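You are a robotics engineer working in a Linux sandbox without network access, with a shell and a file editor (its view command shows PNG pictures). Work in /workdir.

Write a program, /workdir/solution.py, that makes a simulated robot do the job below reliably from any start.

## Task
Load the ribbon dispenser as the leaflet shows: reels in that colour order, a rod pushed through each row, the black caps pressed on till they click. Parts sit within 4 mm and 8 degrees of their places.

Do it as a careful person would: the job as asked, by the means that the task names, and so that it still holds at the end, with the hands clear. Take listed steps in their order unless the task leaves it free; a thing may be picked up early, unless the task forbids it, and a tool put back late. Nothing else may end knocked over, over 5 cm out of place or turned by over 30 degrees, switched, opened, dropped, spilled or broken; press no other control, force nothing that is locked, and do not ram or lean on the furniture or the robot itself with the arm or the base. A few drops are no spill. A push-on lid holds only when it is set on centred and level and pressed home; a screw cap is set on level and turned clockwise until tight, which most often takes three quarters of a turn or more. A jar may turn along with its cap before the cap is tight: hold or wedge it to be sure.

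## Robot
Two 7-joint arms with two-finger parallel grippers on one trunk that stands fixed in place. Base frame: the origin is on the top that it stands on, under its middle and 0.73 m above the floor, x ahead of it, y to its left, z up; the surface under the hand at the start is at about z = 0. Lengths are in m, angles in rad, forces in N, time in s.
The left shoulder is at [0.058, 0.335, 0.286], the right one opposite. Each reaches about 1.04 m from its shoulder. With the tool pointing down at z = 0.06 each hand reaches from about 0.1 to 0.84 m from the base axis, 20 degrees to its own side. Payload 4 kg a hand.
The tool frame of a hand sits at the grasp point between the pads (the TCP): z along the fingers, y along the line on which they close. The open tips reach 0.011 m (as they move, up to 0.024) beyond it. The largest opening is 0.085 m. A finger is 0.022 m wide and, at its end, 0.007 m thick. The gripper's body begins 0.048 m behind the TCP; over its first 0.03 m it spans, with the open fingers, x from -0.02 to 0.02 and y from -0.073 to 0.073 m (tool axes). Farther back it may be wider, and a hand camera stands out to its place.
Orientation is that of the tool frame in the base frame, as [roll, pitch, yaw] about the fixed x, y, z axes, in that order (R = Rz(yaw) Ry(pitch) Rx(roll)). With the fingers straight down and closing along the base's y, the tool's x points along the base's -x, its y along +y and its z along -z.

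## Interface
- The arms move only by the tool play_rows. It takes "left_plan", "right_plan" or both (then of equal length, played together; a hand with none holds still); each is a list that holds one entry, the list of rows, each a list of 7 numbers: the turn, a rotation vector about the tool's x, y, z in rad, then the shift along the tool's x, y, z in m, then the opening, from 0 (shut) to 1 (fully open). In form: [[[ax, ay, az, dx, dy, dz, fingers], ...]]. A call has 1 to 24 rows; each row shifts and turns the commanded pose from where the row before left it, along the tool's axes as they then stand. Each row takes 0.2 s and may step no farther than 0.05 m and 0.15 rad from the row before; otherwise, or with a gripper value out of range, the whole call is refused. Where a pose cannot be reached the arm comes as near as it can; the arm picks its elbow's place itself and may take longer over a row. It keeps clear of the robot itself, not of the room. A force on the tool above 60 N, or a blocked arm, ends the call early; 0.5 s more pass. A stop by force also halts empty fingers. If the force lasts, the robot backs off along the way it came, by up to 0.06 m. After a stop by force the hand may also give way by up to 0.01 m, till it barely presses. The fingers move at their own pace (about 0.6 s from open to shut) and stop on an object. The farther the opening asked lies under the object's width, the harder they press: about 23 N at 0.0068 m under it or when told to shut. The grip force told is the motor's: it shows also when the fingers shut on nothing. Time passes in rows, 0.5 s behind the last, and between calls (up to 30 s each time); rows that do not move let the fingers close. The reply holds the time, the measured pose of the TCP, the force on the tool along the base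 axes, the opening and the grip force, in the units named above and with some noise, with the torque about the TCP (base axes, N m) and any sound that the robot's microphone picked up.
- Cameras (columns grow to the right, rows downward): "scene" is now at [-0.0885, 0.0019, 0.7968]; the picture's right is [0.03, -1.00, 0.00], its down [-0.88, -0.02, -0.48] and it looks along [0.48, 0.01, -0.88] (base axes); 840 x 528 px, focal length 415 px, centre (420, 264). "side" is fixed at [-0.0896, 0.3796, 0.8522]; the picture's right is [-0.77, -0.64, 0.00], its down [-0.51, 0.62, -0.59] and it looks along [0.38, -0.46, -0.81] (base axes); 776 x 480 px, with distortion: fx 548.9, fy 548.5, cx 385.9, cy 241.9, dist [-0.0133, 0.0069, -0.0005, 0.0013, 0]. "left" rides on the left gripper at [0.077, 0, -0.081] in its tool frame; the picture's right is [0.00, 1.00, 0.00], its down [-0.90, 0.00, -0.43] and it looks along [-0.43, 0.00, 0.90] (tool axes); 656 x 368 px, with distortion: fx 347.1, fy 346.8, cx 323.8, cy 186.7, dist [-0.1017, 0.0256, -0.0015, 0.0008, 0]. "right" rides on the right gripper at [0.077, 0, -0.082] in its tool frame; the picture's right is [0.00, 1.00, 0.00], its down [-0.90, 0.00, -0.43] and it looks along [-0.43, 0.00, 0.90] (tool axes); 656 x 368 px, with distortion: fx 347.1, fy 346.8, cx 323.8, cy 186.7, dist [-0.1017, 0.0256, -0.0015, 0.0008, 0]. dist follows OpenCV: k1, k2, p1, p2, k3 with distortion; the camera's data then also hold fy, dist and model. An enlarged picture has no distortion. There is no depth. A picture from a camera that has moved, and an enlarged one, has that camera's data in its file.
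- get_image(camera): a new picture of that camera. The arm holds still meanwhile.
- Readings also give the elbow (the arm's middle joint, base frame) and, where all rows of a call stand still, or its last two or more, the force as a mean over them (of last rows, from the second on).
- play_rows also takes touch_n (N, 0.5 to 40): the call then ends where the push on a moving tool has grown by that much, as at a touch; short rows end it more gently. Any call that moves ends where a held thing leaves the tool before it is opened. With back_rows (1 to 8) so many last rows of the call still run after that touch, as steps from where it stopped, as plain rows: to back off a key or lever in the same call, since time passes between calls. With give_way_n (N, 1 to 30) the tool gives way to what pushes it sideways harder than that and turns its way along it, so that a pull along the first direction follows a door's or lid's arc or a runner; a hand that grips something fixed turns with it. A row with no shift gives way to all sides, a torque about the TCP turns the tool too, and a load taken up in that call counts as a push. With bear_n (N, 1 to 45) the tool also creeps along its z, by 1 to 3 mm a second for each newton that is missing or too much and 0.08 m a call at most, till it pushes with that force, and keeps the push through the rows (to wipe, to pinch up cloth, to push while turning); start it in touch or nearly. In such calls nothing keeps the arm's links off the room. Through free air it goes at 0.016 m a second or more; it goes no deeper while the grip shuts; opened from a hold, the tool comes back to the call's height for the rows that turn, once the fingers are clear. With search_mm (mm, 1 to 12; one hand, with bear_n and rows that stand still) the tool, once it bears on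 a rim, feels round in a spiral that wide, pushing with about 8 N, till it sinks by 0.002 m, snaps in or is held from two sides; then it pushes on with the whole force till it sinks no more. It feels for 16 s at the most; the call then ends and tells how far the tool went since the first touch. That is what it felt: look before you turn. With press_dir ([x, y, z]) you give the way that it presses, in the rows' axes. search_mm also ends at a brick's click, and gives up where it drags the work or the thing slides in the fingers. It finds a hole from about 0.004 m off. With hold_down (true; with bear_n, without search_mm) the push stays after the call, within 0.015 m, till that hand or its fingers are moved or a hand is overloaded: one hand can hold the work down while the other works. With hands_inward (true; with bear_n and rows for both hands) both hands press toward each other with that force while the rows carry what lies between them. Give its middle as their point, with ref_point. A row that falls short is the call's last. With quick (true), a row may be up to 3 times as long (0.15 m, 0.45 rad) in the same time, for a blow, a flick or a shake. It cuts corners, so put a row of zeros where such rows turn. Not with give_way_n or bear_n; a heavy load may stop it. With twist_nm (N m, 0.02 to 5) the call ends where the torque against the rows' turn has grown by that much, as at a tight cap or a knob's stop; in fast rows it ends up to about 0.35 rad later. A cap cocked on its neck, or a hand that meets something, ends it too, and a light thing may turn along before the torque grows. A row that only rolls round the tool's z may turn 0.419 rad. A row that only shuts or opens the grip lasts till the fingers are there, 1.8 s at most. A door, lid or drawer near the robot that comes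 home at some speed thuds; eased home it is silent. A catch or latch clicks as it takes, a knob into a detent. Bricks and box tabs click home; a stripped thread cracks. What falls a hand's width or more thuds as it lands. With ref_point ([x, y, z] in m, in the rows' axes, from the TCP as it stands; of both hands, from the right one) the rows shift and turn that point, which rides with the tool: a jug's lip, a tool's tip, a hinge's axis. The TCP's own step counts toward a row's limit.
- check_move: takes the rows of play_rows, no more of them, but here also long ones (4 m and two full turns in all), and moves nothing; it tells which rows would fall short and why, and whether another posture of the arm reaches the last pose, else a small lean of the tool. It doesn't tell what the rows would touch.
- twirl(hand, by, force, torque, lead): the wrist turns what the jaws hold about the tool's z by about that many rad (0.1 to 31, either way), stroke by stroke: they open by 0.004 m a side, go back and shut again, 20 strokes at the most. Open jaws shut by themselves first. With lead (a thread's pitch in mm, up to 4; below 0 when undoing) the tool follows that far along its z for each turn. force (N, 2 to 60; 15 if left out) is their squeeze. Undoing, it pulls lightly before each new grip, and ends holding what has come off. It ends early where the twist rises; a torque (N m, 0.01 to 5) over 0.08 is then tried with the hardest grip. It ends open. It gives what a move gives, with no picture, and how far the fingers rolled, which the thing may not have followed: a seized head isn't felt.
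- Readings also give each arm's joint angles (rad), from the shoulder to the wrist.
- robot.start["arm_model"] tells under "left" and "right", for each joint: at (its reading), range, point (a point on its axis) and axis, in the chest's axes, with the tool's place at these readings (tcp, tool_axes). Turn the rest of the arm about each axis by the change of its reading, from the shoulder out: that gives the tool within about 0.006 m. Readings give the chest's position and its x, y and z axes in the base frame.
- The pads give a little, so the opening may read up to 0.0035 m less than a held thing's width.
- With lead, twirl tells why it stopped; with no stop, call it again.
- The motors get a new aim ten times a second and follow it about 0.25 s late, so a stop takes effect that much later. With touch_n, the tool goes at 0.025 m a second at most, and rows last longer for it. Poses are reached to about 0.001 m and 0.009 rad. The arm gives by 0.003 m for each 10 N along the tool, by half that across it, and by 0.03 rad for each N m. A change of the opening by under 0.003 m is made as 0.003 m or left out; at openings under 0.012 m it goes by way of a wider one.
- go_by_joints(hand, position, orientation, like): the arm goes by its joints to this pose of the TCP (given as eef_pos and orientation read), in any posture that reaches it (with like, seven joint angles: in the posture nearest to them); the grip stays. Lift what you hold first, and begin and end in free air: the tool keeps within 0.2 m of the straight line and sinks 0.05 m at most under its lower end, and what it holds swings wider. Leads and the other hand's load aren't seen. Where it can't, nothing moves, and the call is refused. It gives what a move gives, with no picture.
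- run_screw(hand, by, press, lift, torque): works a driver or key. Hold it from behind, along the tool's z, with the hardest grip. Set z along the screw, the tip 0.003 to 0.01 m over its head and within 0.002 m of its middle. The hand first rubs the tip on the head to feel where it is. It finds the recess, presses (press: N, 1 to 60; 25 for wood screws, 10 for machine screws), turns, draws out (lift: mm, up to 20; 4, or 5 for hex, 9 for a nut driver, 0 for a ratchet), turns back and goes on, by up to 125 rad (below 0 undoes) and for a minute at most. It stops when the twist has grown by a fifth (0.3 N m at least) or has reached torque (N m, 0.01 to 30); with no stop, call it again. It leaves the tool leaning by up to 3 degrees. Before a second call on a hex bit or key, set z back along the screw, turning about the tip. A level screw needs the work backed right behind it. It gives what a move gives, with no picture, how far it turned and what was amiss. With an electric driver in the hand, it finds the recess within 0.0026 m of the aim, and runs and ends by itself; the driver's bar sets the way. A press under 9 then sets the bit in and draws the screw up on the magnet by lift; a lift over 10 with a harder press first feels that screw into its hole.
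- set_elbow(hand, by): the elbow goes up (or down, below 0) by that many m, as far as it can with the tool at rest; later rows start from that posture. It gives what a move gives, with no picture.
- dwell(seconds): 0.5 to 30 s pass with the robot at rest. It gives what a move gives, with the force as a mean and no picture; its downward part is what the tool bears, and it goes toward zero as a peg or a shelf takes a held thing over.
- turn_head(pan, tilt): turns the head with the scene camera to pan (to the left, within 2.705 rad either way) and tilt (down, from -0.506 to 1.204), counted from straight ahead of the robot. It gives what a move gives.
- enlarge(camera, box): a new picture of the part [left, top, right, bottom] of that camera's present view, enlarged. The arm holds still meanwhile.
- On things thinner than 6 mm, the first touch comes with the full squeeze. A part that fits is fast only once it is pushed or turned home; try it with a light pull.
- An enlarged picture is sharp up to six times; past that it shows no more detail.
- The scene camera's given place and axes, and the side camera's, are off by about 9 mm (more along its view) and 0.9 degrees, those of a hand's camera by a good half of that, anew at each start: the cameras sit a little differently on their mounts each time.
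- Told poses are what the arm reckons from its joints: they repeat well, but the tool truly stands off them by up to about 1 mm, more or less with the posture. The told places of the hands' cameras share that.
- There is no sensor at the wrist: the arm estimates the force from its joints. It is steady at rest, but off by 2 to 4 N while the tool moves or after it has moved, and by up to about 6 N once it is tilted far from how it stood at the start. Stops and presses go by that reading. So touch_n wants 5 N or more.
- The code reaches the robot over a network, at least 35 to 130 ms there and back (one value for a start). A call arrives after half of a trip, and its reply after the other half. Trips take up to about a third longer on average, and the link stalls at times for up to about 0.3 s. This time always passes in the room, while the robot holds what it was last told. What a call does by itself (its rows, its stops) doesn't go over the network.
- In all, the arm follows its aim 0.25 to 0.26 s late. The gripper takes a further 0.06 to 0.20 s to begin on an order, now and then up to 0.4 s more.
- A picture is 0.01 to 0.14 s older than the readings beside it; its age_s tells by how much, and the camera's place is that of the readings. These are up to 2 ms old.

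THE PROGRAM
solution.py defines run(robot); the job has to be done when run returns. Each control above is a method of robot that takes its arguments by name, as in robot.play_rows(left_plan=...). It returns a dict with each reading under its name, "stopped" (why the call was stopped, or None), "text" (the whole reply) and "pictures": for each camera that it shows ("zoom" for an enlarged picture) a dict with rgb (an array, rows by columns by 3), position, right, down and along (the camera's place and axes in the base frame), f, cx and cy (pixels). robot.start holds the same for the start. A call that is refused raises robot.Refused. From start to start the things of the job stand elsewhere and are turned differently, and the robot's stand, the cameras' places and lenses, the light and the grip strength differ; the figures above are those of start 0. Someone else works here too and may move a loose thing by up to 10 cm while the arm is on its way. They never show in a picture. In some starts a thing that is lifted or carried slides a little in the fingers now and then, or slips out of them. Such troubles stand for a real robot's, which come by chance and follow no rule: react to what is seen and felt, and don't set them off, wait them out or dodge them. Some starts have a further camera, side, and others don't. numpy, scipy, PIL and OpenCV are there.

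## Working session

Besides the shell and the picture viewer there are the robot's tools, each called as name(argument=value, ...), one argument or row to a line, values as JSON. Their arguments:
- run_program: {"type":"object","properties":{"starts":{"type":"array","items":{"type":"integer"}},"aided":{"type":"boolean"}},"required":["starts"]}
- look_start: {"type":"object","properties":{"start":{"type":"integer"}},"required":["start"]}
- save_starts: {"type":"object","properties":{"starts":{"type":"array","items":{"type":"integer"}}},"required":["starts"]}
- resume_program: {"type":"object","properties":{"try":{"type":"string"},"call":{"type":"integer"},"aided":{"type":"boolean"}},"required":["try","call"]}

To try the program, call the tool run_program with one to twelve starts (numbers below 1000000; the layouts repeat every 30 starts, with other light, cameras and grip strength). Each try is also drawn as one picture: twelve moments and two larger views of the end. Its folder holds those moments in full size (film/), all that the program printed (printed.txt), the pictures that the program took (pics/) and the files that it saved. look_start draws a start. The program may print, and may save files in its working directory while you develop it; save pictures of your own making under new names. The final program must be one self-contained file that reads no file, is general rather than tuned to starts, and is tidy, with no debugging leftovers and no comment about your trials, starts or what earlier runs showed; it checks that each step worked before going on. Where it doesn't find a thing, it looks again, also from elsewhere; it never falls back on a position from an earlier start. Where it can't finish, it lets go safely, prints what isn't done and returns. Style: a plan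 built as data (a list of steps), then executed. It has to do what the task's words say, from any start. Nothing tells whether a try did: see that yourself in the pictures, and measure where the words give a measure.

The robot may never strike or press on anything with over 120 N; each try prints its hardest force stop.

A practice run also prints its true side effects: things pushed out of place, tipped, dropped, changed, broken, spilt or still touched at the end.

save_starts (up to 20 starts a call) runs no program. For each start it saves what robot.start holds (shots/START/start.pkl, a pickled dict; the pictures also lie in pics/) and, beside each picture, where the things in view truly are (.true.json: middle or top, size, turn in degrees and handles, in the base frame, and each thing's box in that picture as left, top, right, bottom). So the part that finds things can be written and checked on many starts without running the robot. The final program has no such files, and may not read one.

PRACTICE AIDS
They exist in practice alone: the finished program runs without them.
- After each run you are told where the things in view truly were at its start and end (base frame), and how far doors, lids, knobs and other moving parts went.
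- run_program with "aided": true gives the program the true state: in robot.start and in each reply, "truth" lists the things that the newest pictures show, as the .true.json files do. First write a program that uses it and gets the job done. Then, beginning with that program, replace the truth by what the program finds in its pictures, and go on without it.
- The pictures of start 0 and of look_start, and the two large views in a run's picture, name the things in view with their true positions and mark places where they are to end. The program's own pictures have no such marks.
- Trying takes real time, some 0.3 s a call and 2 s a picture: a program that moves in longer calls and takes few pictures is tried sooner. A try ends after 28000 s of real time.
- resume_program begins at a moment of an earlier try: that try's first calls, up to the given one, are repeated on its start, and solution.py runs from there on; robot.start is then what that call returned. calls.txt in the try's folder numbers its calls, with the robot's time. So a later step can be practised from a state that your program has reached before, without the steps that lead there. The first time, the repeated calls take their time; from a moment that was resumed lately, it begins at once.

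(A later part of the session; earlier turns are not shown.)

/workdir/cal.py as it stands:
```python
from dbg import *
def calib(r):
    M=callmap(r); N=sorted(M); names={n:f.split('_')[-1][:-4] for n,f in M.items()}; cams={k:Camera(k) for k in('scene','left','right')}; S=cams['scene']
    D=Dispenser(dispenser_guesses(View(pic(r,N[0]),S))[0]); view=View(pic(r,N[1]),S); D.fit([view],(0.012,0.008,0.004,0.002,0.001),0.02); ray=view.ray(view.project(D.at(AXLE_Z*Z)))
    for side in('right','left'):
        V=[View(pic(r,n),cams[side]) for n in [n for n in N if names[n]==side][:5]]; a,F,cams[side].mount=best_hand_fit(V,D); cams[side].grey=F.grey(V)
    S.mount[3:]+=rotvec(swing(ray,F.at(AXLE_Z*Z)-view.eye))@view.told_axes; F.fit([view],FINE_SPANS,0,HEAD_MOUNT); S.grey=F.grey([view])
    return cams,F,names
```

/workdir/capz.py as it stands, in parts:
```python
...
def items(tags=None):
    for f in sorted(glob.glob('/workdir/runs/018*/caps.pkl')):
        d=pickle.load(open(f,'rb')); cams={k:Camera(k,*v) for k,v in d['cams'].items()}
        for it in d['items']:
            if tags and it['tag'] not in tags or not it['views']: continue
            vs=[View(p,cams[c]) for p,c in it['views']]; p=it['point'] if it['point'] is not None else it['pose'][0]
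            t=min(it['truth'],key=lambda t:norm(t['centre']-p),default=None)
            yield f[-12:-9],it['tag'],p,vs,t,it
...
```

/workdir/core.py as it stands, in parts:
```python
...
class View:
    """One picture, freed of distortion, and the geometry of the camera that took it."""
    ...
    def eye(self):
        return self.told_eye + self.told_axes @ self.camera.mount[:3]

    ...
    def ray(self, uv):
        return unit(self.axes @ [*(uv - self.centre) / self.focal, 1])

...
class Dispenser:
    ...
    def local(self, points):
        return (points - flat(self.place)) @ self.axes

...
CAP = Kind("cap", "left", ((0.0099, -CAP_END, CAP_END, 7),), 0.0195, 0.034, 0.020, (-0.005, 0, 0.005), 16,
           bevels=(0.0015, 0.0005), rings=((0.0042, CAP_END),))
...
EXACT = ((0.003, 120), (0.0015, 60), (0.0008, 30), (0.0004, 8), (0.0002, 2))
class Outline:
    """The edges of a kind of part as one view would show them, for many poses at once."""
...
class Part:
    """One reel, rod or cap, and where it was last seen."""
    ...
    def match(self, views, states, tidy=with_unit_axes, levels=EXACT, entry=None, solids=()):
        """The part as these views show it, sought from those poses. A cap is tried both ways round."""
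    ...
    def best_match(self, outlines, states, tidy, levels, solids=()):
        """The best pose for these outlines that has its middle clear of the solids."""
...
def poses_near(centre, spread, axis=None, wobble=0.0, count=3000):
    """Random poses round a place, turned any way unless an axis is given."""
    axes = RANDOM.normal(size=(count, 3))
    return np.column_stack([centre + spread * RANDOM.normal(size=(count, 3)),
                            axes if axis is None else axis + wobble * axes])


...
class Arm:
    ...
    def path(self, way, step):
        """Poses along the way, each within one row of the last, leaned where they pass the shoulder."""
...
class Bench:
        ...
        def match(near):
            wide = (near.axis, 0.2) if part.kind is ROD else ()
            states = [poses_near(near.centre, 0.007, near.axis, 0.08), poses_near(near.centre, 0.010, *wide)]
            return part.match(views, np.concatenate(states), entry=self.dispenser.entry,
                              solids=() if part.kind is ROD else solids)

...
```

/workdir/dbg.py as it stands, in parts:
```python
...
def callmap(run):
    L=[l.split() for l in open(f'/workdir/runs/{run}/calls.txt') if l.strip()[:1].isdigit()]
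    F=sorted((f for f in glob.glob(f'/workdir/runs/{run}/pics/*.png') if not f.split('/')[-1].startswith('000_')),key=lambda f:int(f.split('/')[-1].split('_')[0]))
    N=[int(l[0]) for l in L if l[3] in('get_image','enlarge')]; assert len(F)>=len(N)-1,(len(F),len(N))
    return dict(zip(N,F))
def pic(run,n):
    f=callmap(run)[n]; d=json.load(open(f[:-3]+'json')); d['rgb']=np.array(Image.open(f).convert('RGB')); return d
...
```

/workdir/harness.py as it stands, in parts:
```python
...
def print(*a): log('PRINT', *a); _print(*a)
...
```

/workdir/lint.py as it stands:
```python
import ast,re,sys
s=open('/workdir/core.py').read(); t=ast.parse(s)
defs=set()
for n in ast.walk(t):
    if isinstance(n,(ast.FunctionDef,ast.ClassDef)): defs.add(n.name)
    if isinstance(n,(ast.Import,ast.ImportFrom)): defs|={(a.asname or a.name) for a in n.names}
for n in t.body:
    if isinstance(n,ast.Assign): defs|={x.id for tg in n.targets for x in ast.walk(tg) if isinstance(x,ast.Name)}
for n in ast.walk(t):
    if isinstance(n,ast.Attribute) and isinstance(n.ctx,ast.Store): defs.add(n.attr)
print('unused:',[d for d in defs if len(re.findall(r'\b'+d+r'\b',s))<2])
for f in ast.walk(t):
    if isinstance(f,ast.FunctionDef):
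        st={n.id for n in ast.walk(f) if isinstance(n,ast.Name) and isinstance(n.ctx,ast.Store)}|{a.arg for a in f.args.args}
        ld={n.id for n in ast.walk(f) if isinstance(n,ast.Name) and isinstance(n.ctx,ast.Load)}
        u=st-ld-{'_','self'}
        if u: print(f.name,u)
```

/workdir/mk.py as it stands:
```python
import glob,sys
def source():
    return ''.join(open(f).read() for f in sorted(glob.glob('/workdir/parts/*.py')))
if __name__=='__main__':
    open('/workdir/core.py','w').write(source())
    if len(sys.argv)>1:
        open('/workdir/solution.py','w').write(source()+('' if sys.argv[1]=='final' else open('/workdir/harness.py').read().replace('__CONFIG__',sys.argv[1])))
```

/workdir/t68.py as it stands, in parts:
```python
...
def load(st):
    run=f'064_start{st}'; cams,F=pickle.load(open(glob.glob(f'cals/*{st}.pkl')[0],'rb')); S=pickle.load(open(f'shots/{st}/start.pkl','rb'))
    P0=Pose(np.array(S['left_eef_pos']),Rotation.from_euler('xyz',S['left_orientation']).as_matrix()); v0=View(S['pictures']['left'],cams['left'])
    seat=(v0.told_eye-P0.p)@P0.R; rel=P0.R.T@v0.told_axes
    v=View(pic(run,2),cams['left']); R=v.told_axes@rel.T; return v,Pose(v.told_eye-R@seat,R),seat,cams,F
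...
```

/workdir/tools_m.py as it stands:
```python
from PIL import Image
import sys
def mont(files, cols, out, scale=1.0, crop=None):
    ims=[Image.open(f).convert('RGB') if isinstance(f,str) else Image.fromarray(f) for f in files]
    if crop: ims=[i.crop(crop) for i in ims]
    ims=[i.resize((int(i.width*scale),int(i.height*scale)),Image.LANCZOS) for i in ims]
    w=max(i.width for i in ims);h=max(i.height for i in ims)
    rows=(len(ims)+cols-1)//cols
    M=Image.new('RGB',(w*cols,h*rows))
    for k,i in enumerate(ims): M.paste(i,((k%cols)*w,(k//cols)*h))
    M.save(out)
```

```bash
cd /workdir; grep -v 'squeeze\|shows_done\|  fit\|feel right' runs/074_start101102/log.txt | cut -c1-150 | head -70
```

```text
STEP black cap of the near row try 8 call 5 t 767.1 real 3 cpu 1
   sightings [6, 7] black cap 0.42[235   9  28] 0.41[235 -20  28] 0.37[369 134  28] 0.37[332  66  28]
   sightings [6, 7] black cap 0.42[235   9  28] 0.41[235 -20  28] 0.37[369 134  28] 0.36[286  34  28]
   inspect [11, 15] black cap score 0.26 at [203.8  -4.9  25.4] axis [0.03, -0.96, -0.26] 
   inspect [18, 22] black cap score 0.28 at [230.7 -39.   17.1] axis [-0.05, 1.0, -0.02] 
   inspect [25, 29] black cap score 0.25 at [372.9 131.9  18.3] axis [0.01, 0.99, 0.15] 
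   sightings [30, 31, 32, 33, 34, 35] black cap 0.54[501 241  28] 0.53[144 157  28] 0.41[427 153  28] 0.40[368 150  28]
   inspect [38, 42] black cap score 0.21 at [511.3 212.3  26.8] axis [0.49, -0.81, -0.33] 
   inspect [46, 50] black cap score 0.21 at [148.8 162.3  18.6] axis [-1.0, -0.01, 0.0] 
   inspect [53, 57] black cap score 0.18 at [421.2 144.4  10.4] axis [0.0, 0.98, 0.21] 
   sightings [59] black cap 0.35[324 145  28] 0.35[368 139  28] 0.35[231 138  28] 0.34[331  58  28]
   inspect [62, 66] black cap score 0.24 at [327.5 152.4  19.6] axis [-0.0, 0.99, 0.11] 
   inspect [69, 73] black cap score 0.26 at [372.9 141.   18.6] axis [0.01, 0.99, 0.11] 
   inspect [76, 80] black cap score 0.21 at [233.3 141.5  21.9] axis [0.98, -0.02, -0.18] 
   sightings [83] black cap 0.36[315  57  28] 0.34[430  38  28] 0.31[433 219  28] 0.31[430 149  28]
   inspect [87, 92] black cap score 0.28 at [334.   62.4  27.1] axis [-0.0, -1.0, 0.02] 
   ELBOW call 93 left [297.  283.9 631. ] [238.  240.9 657.2]
   inspect [97, 101] black cap score 0.17 at [422.1  24.3  16. ] axis [0.93, 0.01, -0.38] 
   inspect [104, 108] black cap score 0.20 at [416.3 237.3  38.8] axis [-1.0, -0.0, -0.09] 
   inspect [104, 108] black cap score 0.19 at [416.3 237.3  38.8] axis [-1.0, -0.0, -0.09] 
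   sightings [111] black cap 0.39[ 310 -103   28] 0.38[ 271 -103   28] 0.38[ 202 -185   28] 0.37[ 228 -103   28]
   inspect [114, 118] black cap score 0.38 at [ 305.1 -113.    38.4] axis [-0.0, 0.91, 0.41] 
   inspect [114, 118] black cap score 0.38 at [ 305.  -113.    38.4] axis [-0.0, 0.91, 0.41] 
   inspect [121, 125] black cap score 0.35 at [ 266.3 -112.4   37.4] axis [0.0, 0.91, 0.42] 
   inspect [121, 125] black cap score 0.35 at [ 266.3 -112.4   37.4] axis [0.0, 0.91, 0.41] 
   inspect [128, 132] black cap score 0.29 at [ 204.3 -186.3   17.1] axis [-0.01, 0.91, 0.41] 
   sightings [135] black cap 0.33[358 132  28] 0.32[238 139  28] 0.30[283 132  28] 0.29[338  66  28]
   inspect [138, 142] black cap score 0.30 at [357.4 143.2  61.3] axis [0.96, -0.01, -0.27] 
   inspect [138, 142] black cap score 0.30 at [372.7 172.1  20.6] axis [-0.16, 0.84, 0.51] 
   inspect [145, 149] black cap score 0.21 at [233.1 140.8  21.5] axis [0.97, -0.02, -0.25] 
   inspect [152, 156] black cap score 0.21 at [278.9 137.7  24.4] axis [0.94, 0.01, -0.34] 
   sightings [161] black cap 0.37[ 262 -105   28] 0.33[ 172 -184   28] 0.29[ 213 -175   28] 0.28[ 247 -350   28]
   inspect [167, 171] black cap score 0.34 at [ 266.2 -113.1   38.9] axis [-0.01, 0.91, 0.41] 
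   inspect [174, 178] black cap score 0.33 at [ 161.2 -186.    17. ] axis [-0.02, 0.91, 0.41] 
   inspect [181, 185] black cap score 0.29 at [ 204.5 -185.7   17.5] axis [0.0, 0.93, 0.36] 
   STRAIGHTEN call 189 left [1.05, -0.12, 1.18, 1.73, 0.11, 1.45, 1.68]
   sightings [191] black cap 0.49[ 287 -104   28] 0.37[333 -40  28] 0.33[359 -65  28] 0.31[313 -80  28]
   inspect [197, 201] black cap score 0.38 at [ 305.5 -111.9   36.4] axis [-0.01, 0.91, 0.41] 
   inspect [197, 201] black cap score 0.39 at [ 305.4 -111.9   36.2] axis [-0.01, 0.91, 0.41] 
   inspect [204, 208] black cap score 0.28 at [366.9 -21.8  30.2] axis [-0.13, 0.92, 0.36] 
   inspect [211, 215] black cap score 0.25 at [363.1 -69.6  37.4] axis [-0.92, 0.01, -0.39] 
   sightings [218] black cap 0.38[368 147  28] 0.34[383 322  28]
   inspect [222, 226] black cap score 0.26 at [373.1 141.2  19.1] axis [0.0, 1.0, 0.1] 
   inspect [229, 233] black cap score 0.24 at [401.6 318.3  18. ] axis [0.01, 0.92, 0.4] 
   sightings [235] black cap 0.34[403 322  28]
   inspect [238, 242] black cap score 0.21 at [399.  318.6  17.6] axis [-0.0, 0.92, 0.4] 
   sightings [246] black cap 0.44[ 162 -279   28] 0.42[ 202 -279   28] 0.30[ 150 -356   28] 0.29[ 239 -356   28]
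   inspect [249, 253] black cap score 0.29 at [ 161.  -280.    17.6] axis [-0.98, 0.01, 0.21] 
   inspect [256, 260] black cap score 0.22 at [ 184.8 -265.2   28.3] axis [0.08, -0.98, 0.16] 
   inspect [263, 267] black cap score 0.17 at [ 169.7 -355.4   18.9] axis [0.01, -0.88, 0.47] 
   sightings [270] black cap 0.36[ 413 -358   28] 0.31[ 195 -274   28] 0.30[ 410 -300   28] 0.29[ 384 -357   28]
   inspect [273, 277] black cap score 0.33 at [ 397.4 -353.8   24.5] axis [-0.02, -0.92, 0.4] 
   inspect [280, 284] black cap score 0.20 at [ 204.1 -278.6   19.2] axis [0.03, -0.39, -0.92] 
   inspect [287, 291] black cap score 0.22 at [ 399.8 -275.9   17. ] axis [-0.97, -0.01, -0.25] 
PRINT black cap of the near row: the black cap is nowhere to be seen
STEP black cap of the near row try 9 call 296 t 1208.3 real 312 cpu 90
   sightings [297, 298] black cap 0.43[235   9  28] 0.41[235 -20  28] 0.38[332  66  28] 0.36[369 135  28]
   sightings [297, 298] black cap 0.43[235   9  28] 0.41[235 -23  28] 0.36[369 135  28] 0.35[332  66  28]
   inspect [302, 306] black cap score 0.24 at [202.3  -6.9  19.5] axis [0.95, 0.02, -0.3] 
   inspect [309, 313] black cap score 0.28 at [204.  -40.   24.1] axis [-0.01, 1.0, 0.03] 
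   inspect [316, 320] black cap score 0.24 at [372.8 136.7  18.8] axis [0.0, 0.99, 0.12] 
   sightings [321, 322, 323, 324, 325, 326] black cap 0.52[502 241  28] 0.43[368 150  28] 0.41[436 157  28] 0.40[324 173  28]
   inspect [329, 333] black cap score 0.22 at [499.1 206.3  25.9] axis [0.5, -0.79, -0.34] 
   inspect [336, 340] black cap score 0.26 at [373.1 141.4  19.1] axis [0.01, 1.0, 0.1] 
   inspect [343, 347] black cap score 0.24 at [459.9 169.3  44.9] axis [-0.94, -0.03, -0.35] 
   inspect [343, 347] black cap score 0.27 at [472.  161.7  -1.8] axis [-0.96, -0.1, -0.26] 
   sightings [349] black cap 0.36[232 137  28] 0.35[323 139  28] 0.35[ 77 265  28] 0.34[331  58  28]
   inspect [352, 356] black cap score 0.21 at [233.3 142.   20.9] axis [0.98, -0.01, -0.18] 
   inspect [359, 363] black cap score 0.25 at [327.4 139.5  19.1] axis [0.01, 0.99, 0.13] 
   inspect [366, 369] black cap score 0.19 at [ 73.9 273.7   0.5] axis [0.09, -0.64, -0.76] 
```

```bash
cd /workdir; timeout 500 python3 - <<'E'
from dbg import *
for r in ('068_start101201','068_start101135','068_start91266'):
    M=callmap(r); names={n:f.split('_')[-1][:-4] for n,f in M.items()}
    out=[]
    for n in sorted(M):
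        if n>25:
            d=json.load(open(M[n][:-3]+'json')); out.append(f"{n}{names[n][0]}"+(':%d'%(d['position'][2]*1000) if names[n]=='left' else ''))
    print(r,' '.join(out))
E
```

```text
068_start101201 27l:213 30l:214 32l:193 34l:193 38z 39z 40z 43l:197 46l:198 52z 55l:191 60l:189 62l:199 65l:199 71z 73l:193 78l:191 81l:198 84l:199 90z 93l:191 98l:189 100l:198 103l:201 109z 112l:192 117l:190 119l:199 122l:199 128z 131l:192 136l:189 138l:198 141l:199 147z 150l:192 155l:191 157l:198 160l:198 166z 168l:192 173l:192 175l:195 178l:202 184z 187l:192 189l:222 200z 201z 204l:206 207l:206 213z 216l:191 221l:188 226z 227z 229r 232r 238z 240r 241z 242z 243z 253z 255r 258r 264z 266r 267z 268z 269z 278z 283z 284z 285z 286z 289l:189 290z 293l:180 294z 300z 306l:131 307z 330z 331z 334l:186 335z 338l:186 339z 345z 351l:143 352z 375z 376z
068_start101135 26l:243 28l:213 31l:213 33l:194 35l:194 39z 40z 41z 43l:197 46l:198 52z 55l:192 60l:189 62l:198 65l:198 71z 73l:191 75l:222 85z 86z 89l:205 92l:205 98z 100l:191 105l:191 108l:198 111l:198 117z 120l:191 125l:190 127l:199 130l:199 136z 139l:191 144l:191 146l:199 149l:198 155z 158l:191 163l:190 165l:199 168l:199 174z 177l:192 182l:190 184l:198 187l:198 193z 195l:191 200l:191 202l:198 205l:198 211z 214l:191 219l:190 224z 225z 227r 230r 236z 238r 239z 240z 241z 251z 253r 256r 262z 264r 265z 266z 267z 277z 282z 283z 284z 285z 288l:181 289z 292l:189 293z 299z 307l:144 308z 314l:174 315z 326z 327z 330l:179 331z 334l:179 335z 341z 350l:143 351z 377z 378z 381l:186 382z 385l:185 386z 392z 398l:144 399z 422z 423z
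068_start91266 27l:244 29l:215 33l:214 35l:194 37l:194 41z 42z 43z 46l:198 49l:198 55z 58l:191 63l:188 65l:199 68l:198 74z 76l:192 81l:191 84l:198 87l:198 93z 96l:192 101l:190 103l:198 106l:198 112z 115l:193 120l:189 122l:198 125l:198 131z 134l:191 139l:191 141l:199 144l:199 150z 153l:192 158l:191 160l:198 163l:199 169z 171l:192 176l:189 178l:199 181l:199 187z 190l:193 195l:192 199z 200z 202r 205r 211z 213r 214z 215z 216z 226z 229z 230z 233r 236r 238r 241r 243r 246r 247z 248z 249z 250z 251z 252z 254r 257r 259r 262r 264r 267r 270r 273r 276r 283z 285r 286z 287z 288z 297z 301z 302z 303z 304z 307l:186 308z 311l:186 312z 318z 323l:143 324z 348z 349z 352l:186 353z 356l:186 357z 367z 368z 371l:181 372z 375l:180 376z 377l:180 379l:186 380z 383l:186 384z 392z 394l:213 395z 408z 409z 412l:180 413z 416l:180 417z 423z 430l:143 431z 457z 458z
```

```bash
cd /workdir; python3 - <<'E'
from dbg import *
ims=[]
for r,ns in (('068_start101201',(168,187,189)),('068_start101135',(55,73,308)),('068_start91266',(353,357,372,384,395,243))):
    for n in ns:
        im=cv2.resize(np.uint8(255*(pic(r,n)['rgb']/255)**.7),(440,260)); cv2.putText(im,f'{r[9:]} {n}',(5,22),0,.7,(255,255,0),2); ims.append(im)
mont(ims,3,'v.png',0.95)
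E
```

```text
(no output)
```

View /workdir/v.png

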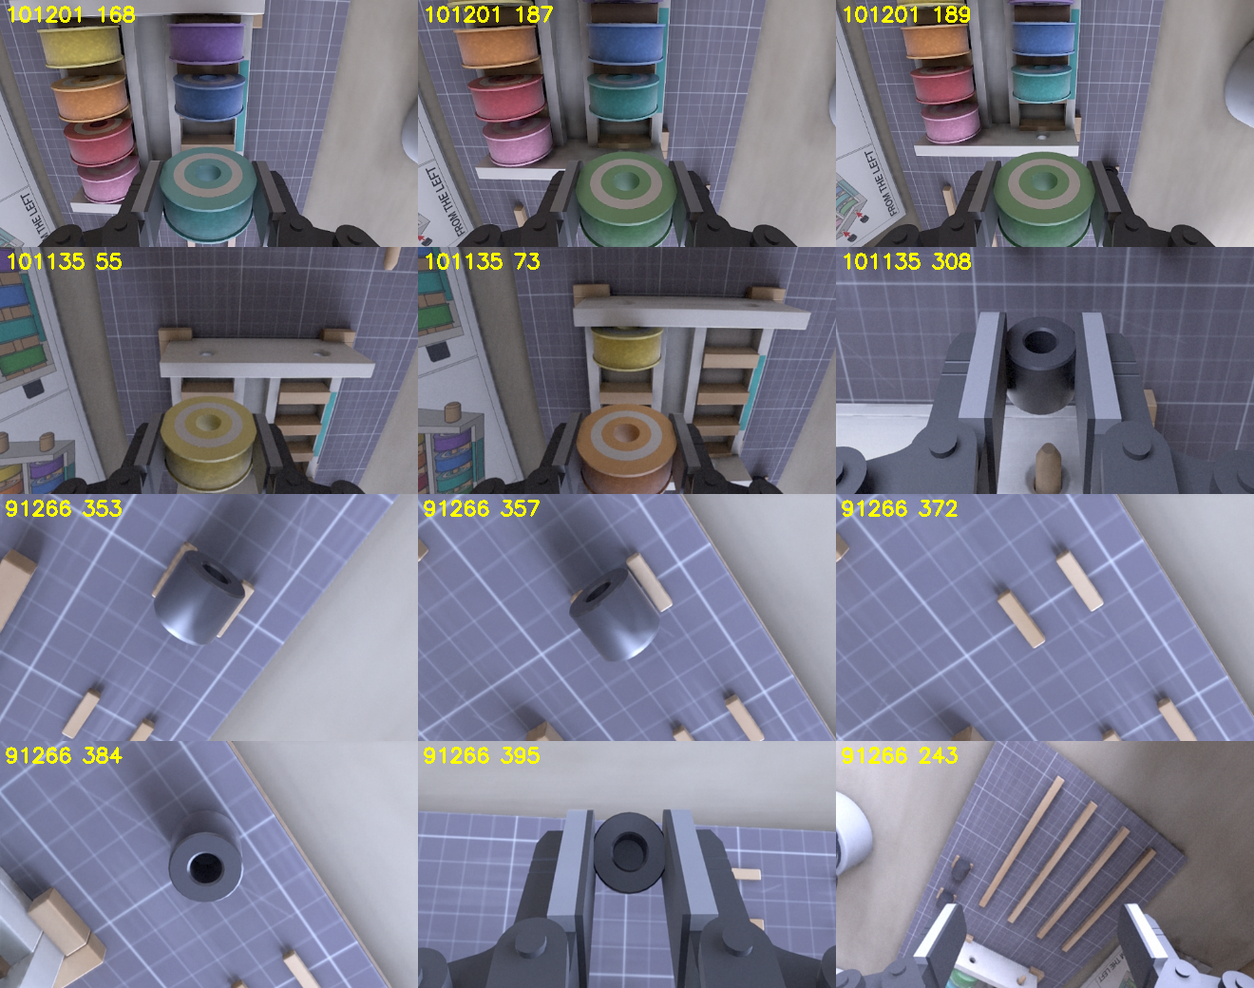

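```bash
cd /workdir; cat > t70.py <<'E'
from cal import *
import os
from multiprocessing import Pool
def one(r):
    f=f'cals/{r}.pkl'
    if not os.path.exists(f): cams,F,_=calib(r); pickle.dump((cams,F),open(f,'wb'))
    cams,F=pickle.load(open(f,'rb')); M=callmap(r); names={n:f.split('_')[-1][:-4] for n,f in M.items()}
    Zs=[n for n in sorted(M) if n<520 and names[n]=='zoom' and names.get(n-1)=='left']; out=[]; k=0
    while k<len(Zs)-1:
        n,m=Zs[k:k+2]; k+=1
        if m-n>7 or any(n<j<m-1 for j in M): continue
        V=[View(pic(r,j),cams['left']) for j in (n,m)]; A=np.zeros((3,3)); c=np.zeros(3)
        for v in V: d=v.ray(v.size/2); P=np.eye(3)-np.outer(d,d); A+=P; c+=P@v.eye
        g=np.linalg.solve(A,c); l=F.local(g)
        if abs(l[0]+.113)<.012 and min(abs(l[1]-.124),abs(l[1]-.179))<.008:
            st=np.concatenate([poses_near(g,.007,Y,.08),poses_near(g,.01)])
            s=Part(CAP,'black').match(V,st,solids=[F])
            O=[Outline(CAP,'black',v,g) for v in V]; o=Part(CAP,'black').best_match(O,poses_near(s.centre,.0015,-s.axis,.1),with_unit_axes,EXACT[2:])
            ev=lambda c:c.score+sum(map(c.bore_evidence,V))
            if s.score>.4: out.append('%s%.2f'%('ok ' if s.axis[1]<0 else 'WRONG ',ev(s)-ev(o)))
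            k+=1
    return r,out
if __name__=='__main__':
    runs=[f.split('/')[1] for f in sorted(glob.glob('runs/06[0128]_*/calls.txt'))]
    for r,o in Pool(4).map(one,runs): print(r[9:],*o,end=' | ')
E
time timeout 570 python3 t70.py
```

```text
61002 ok 0.26 ok 0.24 | 61167 ok 0.28 ok 0.16 | 71003 ok 0.25 ok 0.33 | 71036 ok 0.24 ok 0.27 | 71069 ok 0.22 ok 0.31 | 71102 ok 0.29 ok 0.29 | 71135 ok 0.26 ok 0.35 | 71168 ok 0.26 ok 0.27 ok 0.26 | 71201 ok 0.31 ok 0.27 | 71234 ok 0.15 ok 0.26 | 71267 ok 0.29 ok 0.33 | 71300 ok 0.18 ok 0.29 | 81001 ok 0.33 ok 0.28 | 81034 ok 0.22 ok 0.22 | 81067 ok 0.31 | 81100 ok 0.22 ok 0.23 | 81133 ok 0.24 ok 0.26 | 81166 ok 0.23 ok 0.12 | 81199 ok 0.20 ok 0.20 | 81232 ok 0.30 ok 0.27 | 81265 ok 0.24 ok 0.25 | 81298 ok 0.25 ok 0.28 | 91002 ok 0.31 ok 0.26 | 91035 ok 0.25 ok 0.21 | 91068 ok 0.22 ok 0.25 | 91101 ok 0.27 ok 0.26 | 91134 ok 0.26 ok 0.15 | 91167 ok 0.25 ok 0.27 | 91200 ok 0.29 ok 0.17 | 91233 ok 0.16 ok 0.19 | 91266 ok 0.22 ok 0.18 | 91299 ok 0.26 ok 0.25 | 101003 ok 0.15 ok 0.25 | 101036 ok 0.31 ok 0.20 | 101069 ok 0.24 ok 0.25 | 101102 ok 0.12 ok 0.14 | 101135 ok 0.17 ok 0.26 | 101168 ok 0.27 ok 0.27 | 101201 ok 0.32 ok 0.26 | 101234 ok 0.13 ok 0.21 | 101267 ok 0.22 ok 0.13 | 101300 ok 0.29 ok 0.27 | 91167 ok 0.25 ok 0.22 | 91266 ok 0.21 ok 0.18 | 
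real	2m21.618s
user	4m14.018s
sys	0m15.254s
```

```bash
cd /workdir; python3 mk.py final; cp solution.py final_v6.py; rm -rf parts_bak_v6; cp -r parts parts_bak_v6; python3 lint.py; awk 'length>120' solution.py; wc -l solution.py; python3 -c "print([(s,s%30) for s in range(111001,111001+330,33)])"
```

```text
unused: ['run']
1839 solution.py
[(111001, 1), (111034, 4), (111067, 7), (111100, 10), (111133, 13), (111166, 16), (111199, 19), (111232, 22), (111265, 25), (111298, 28)]
```

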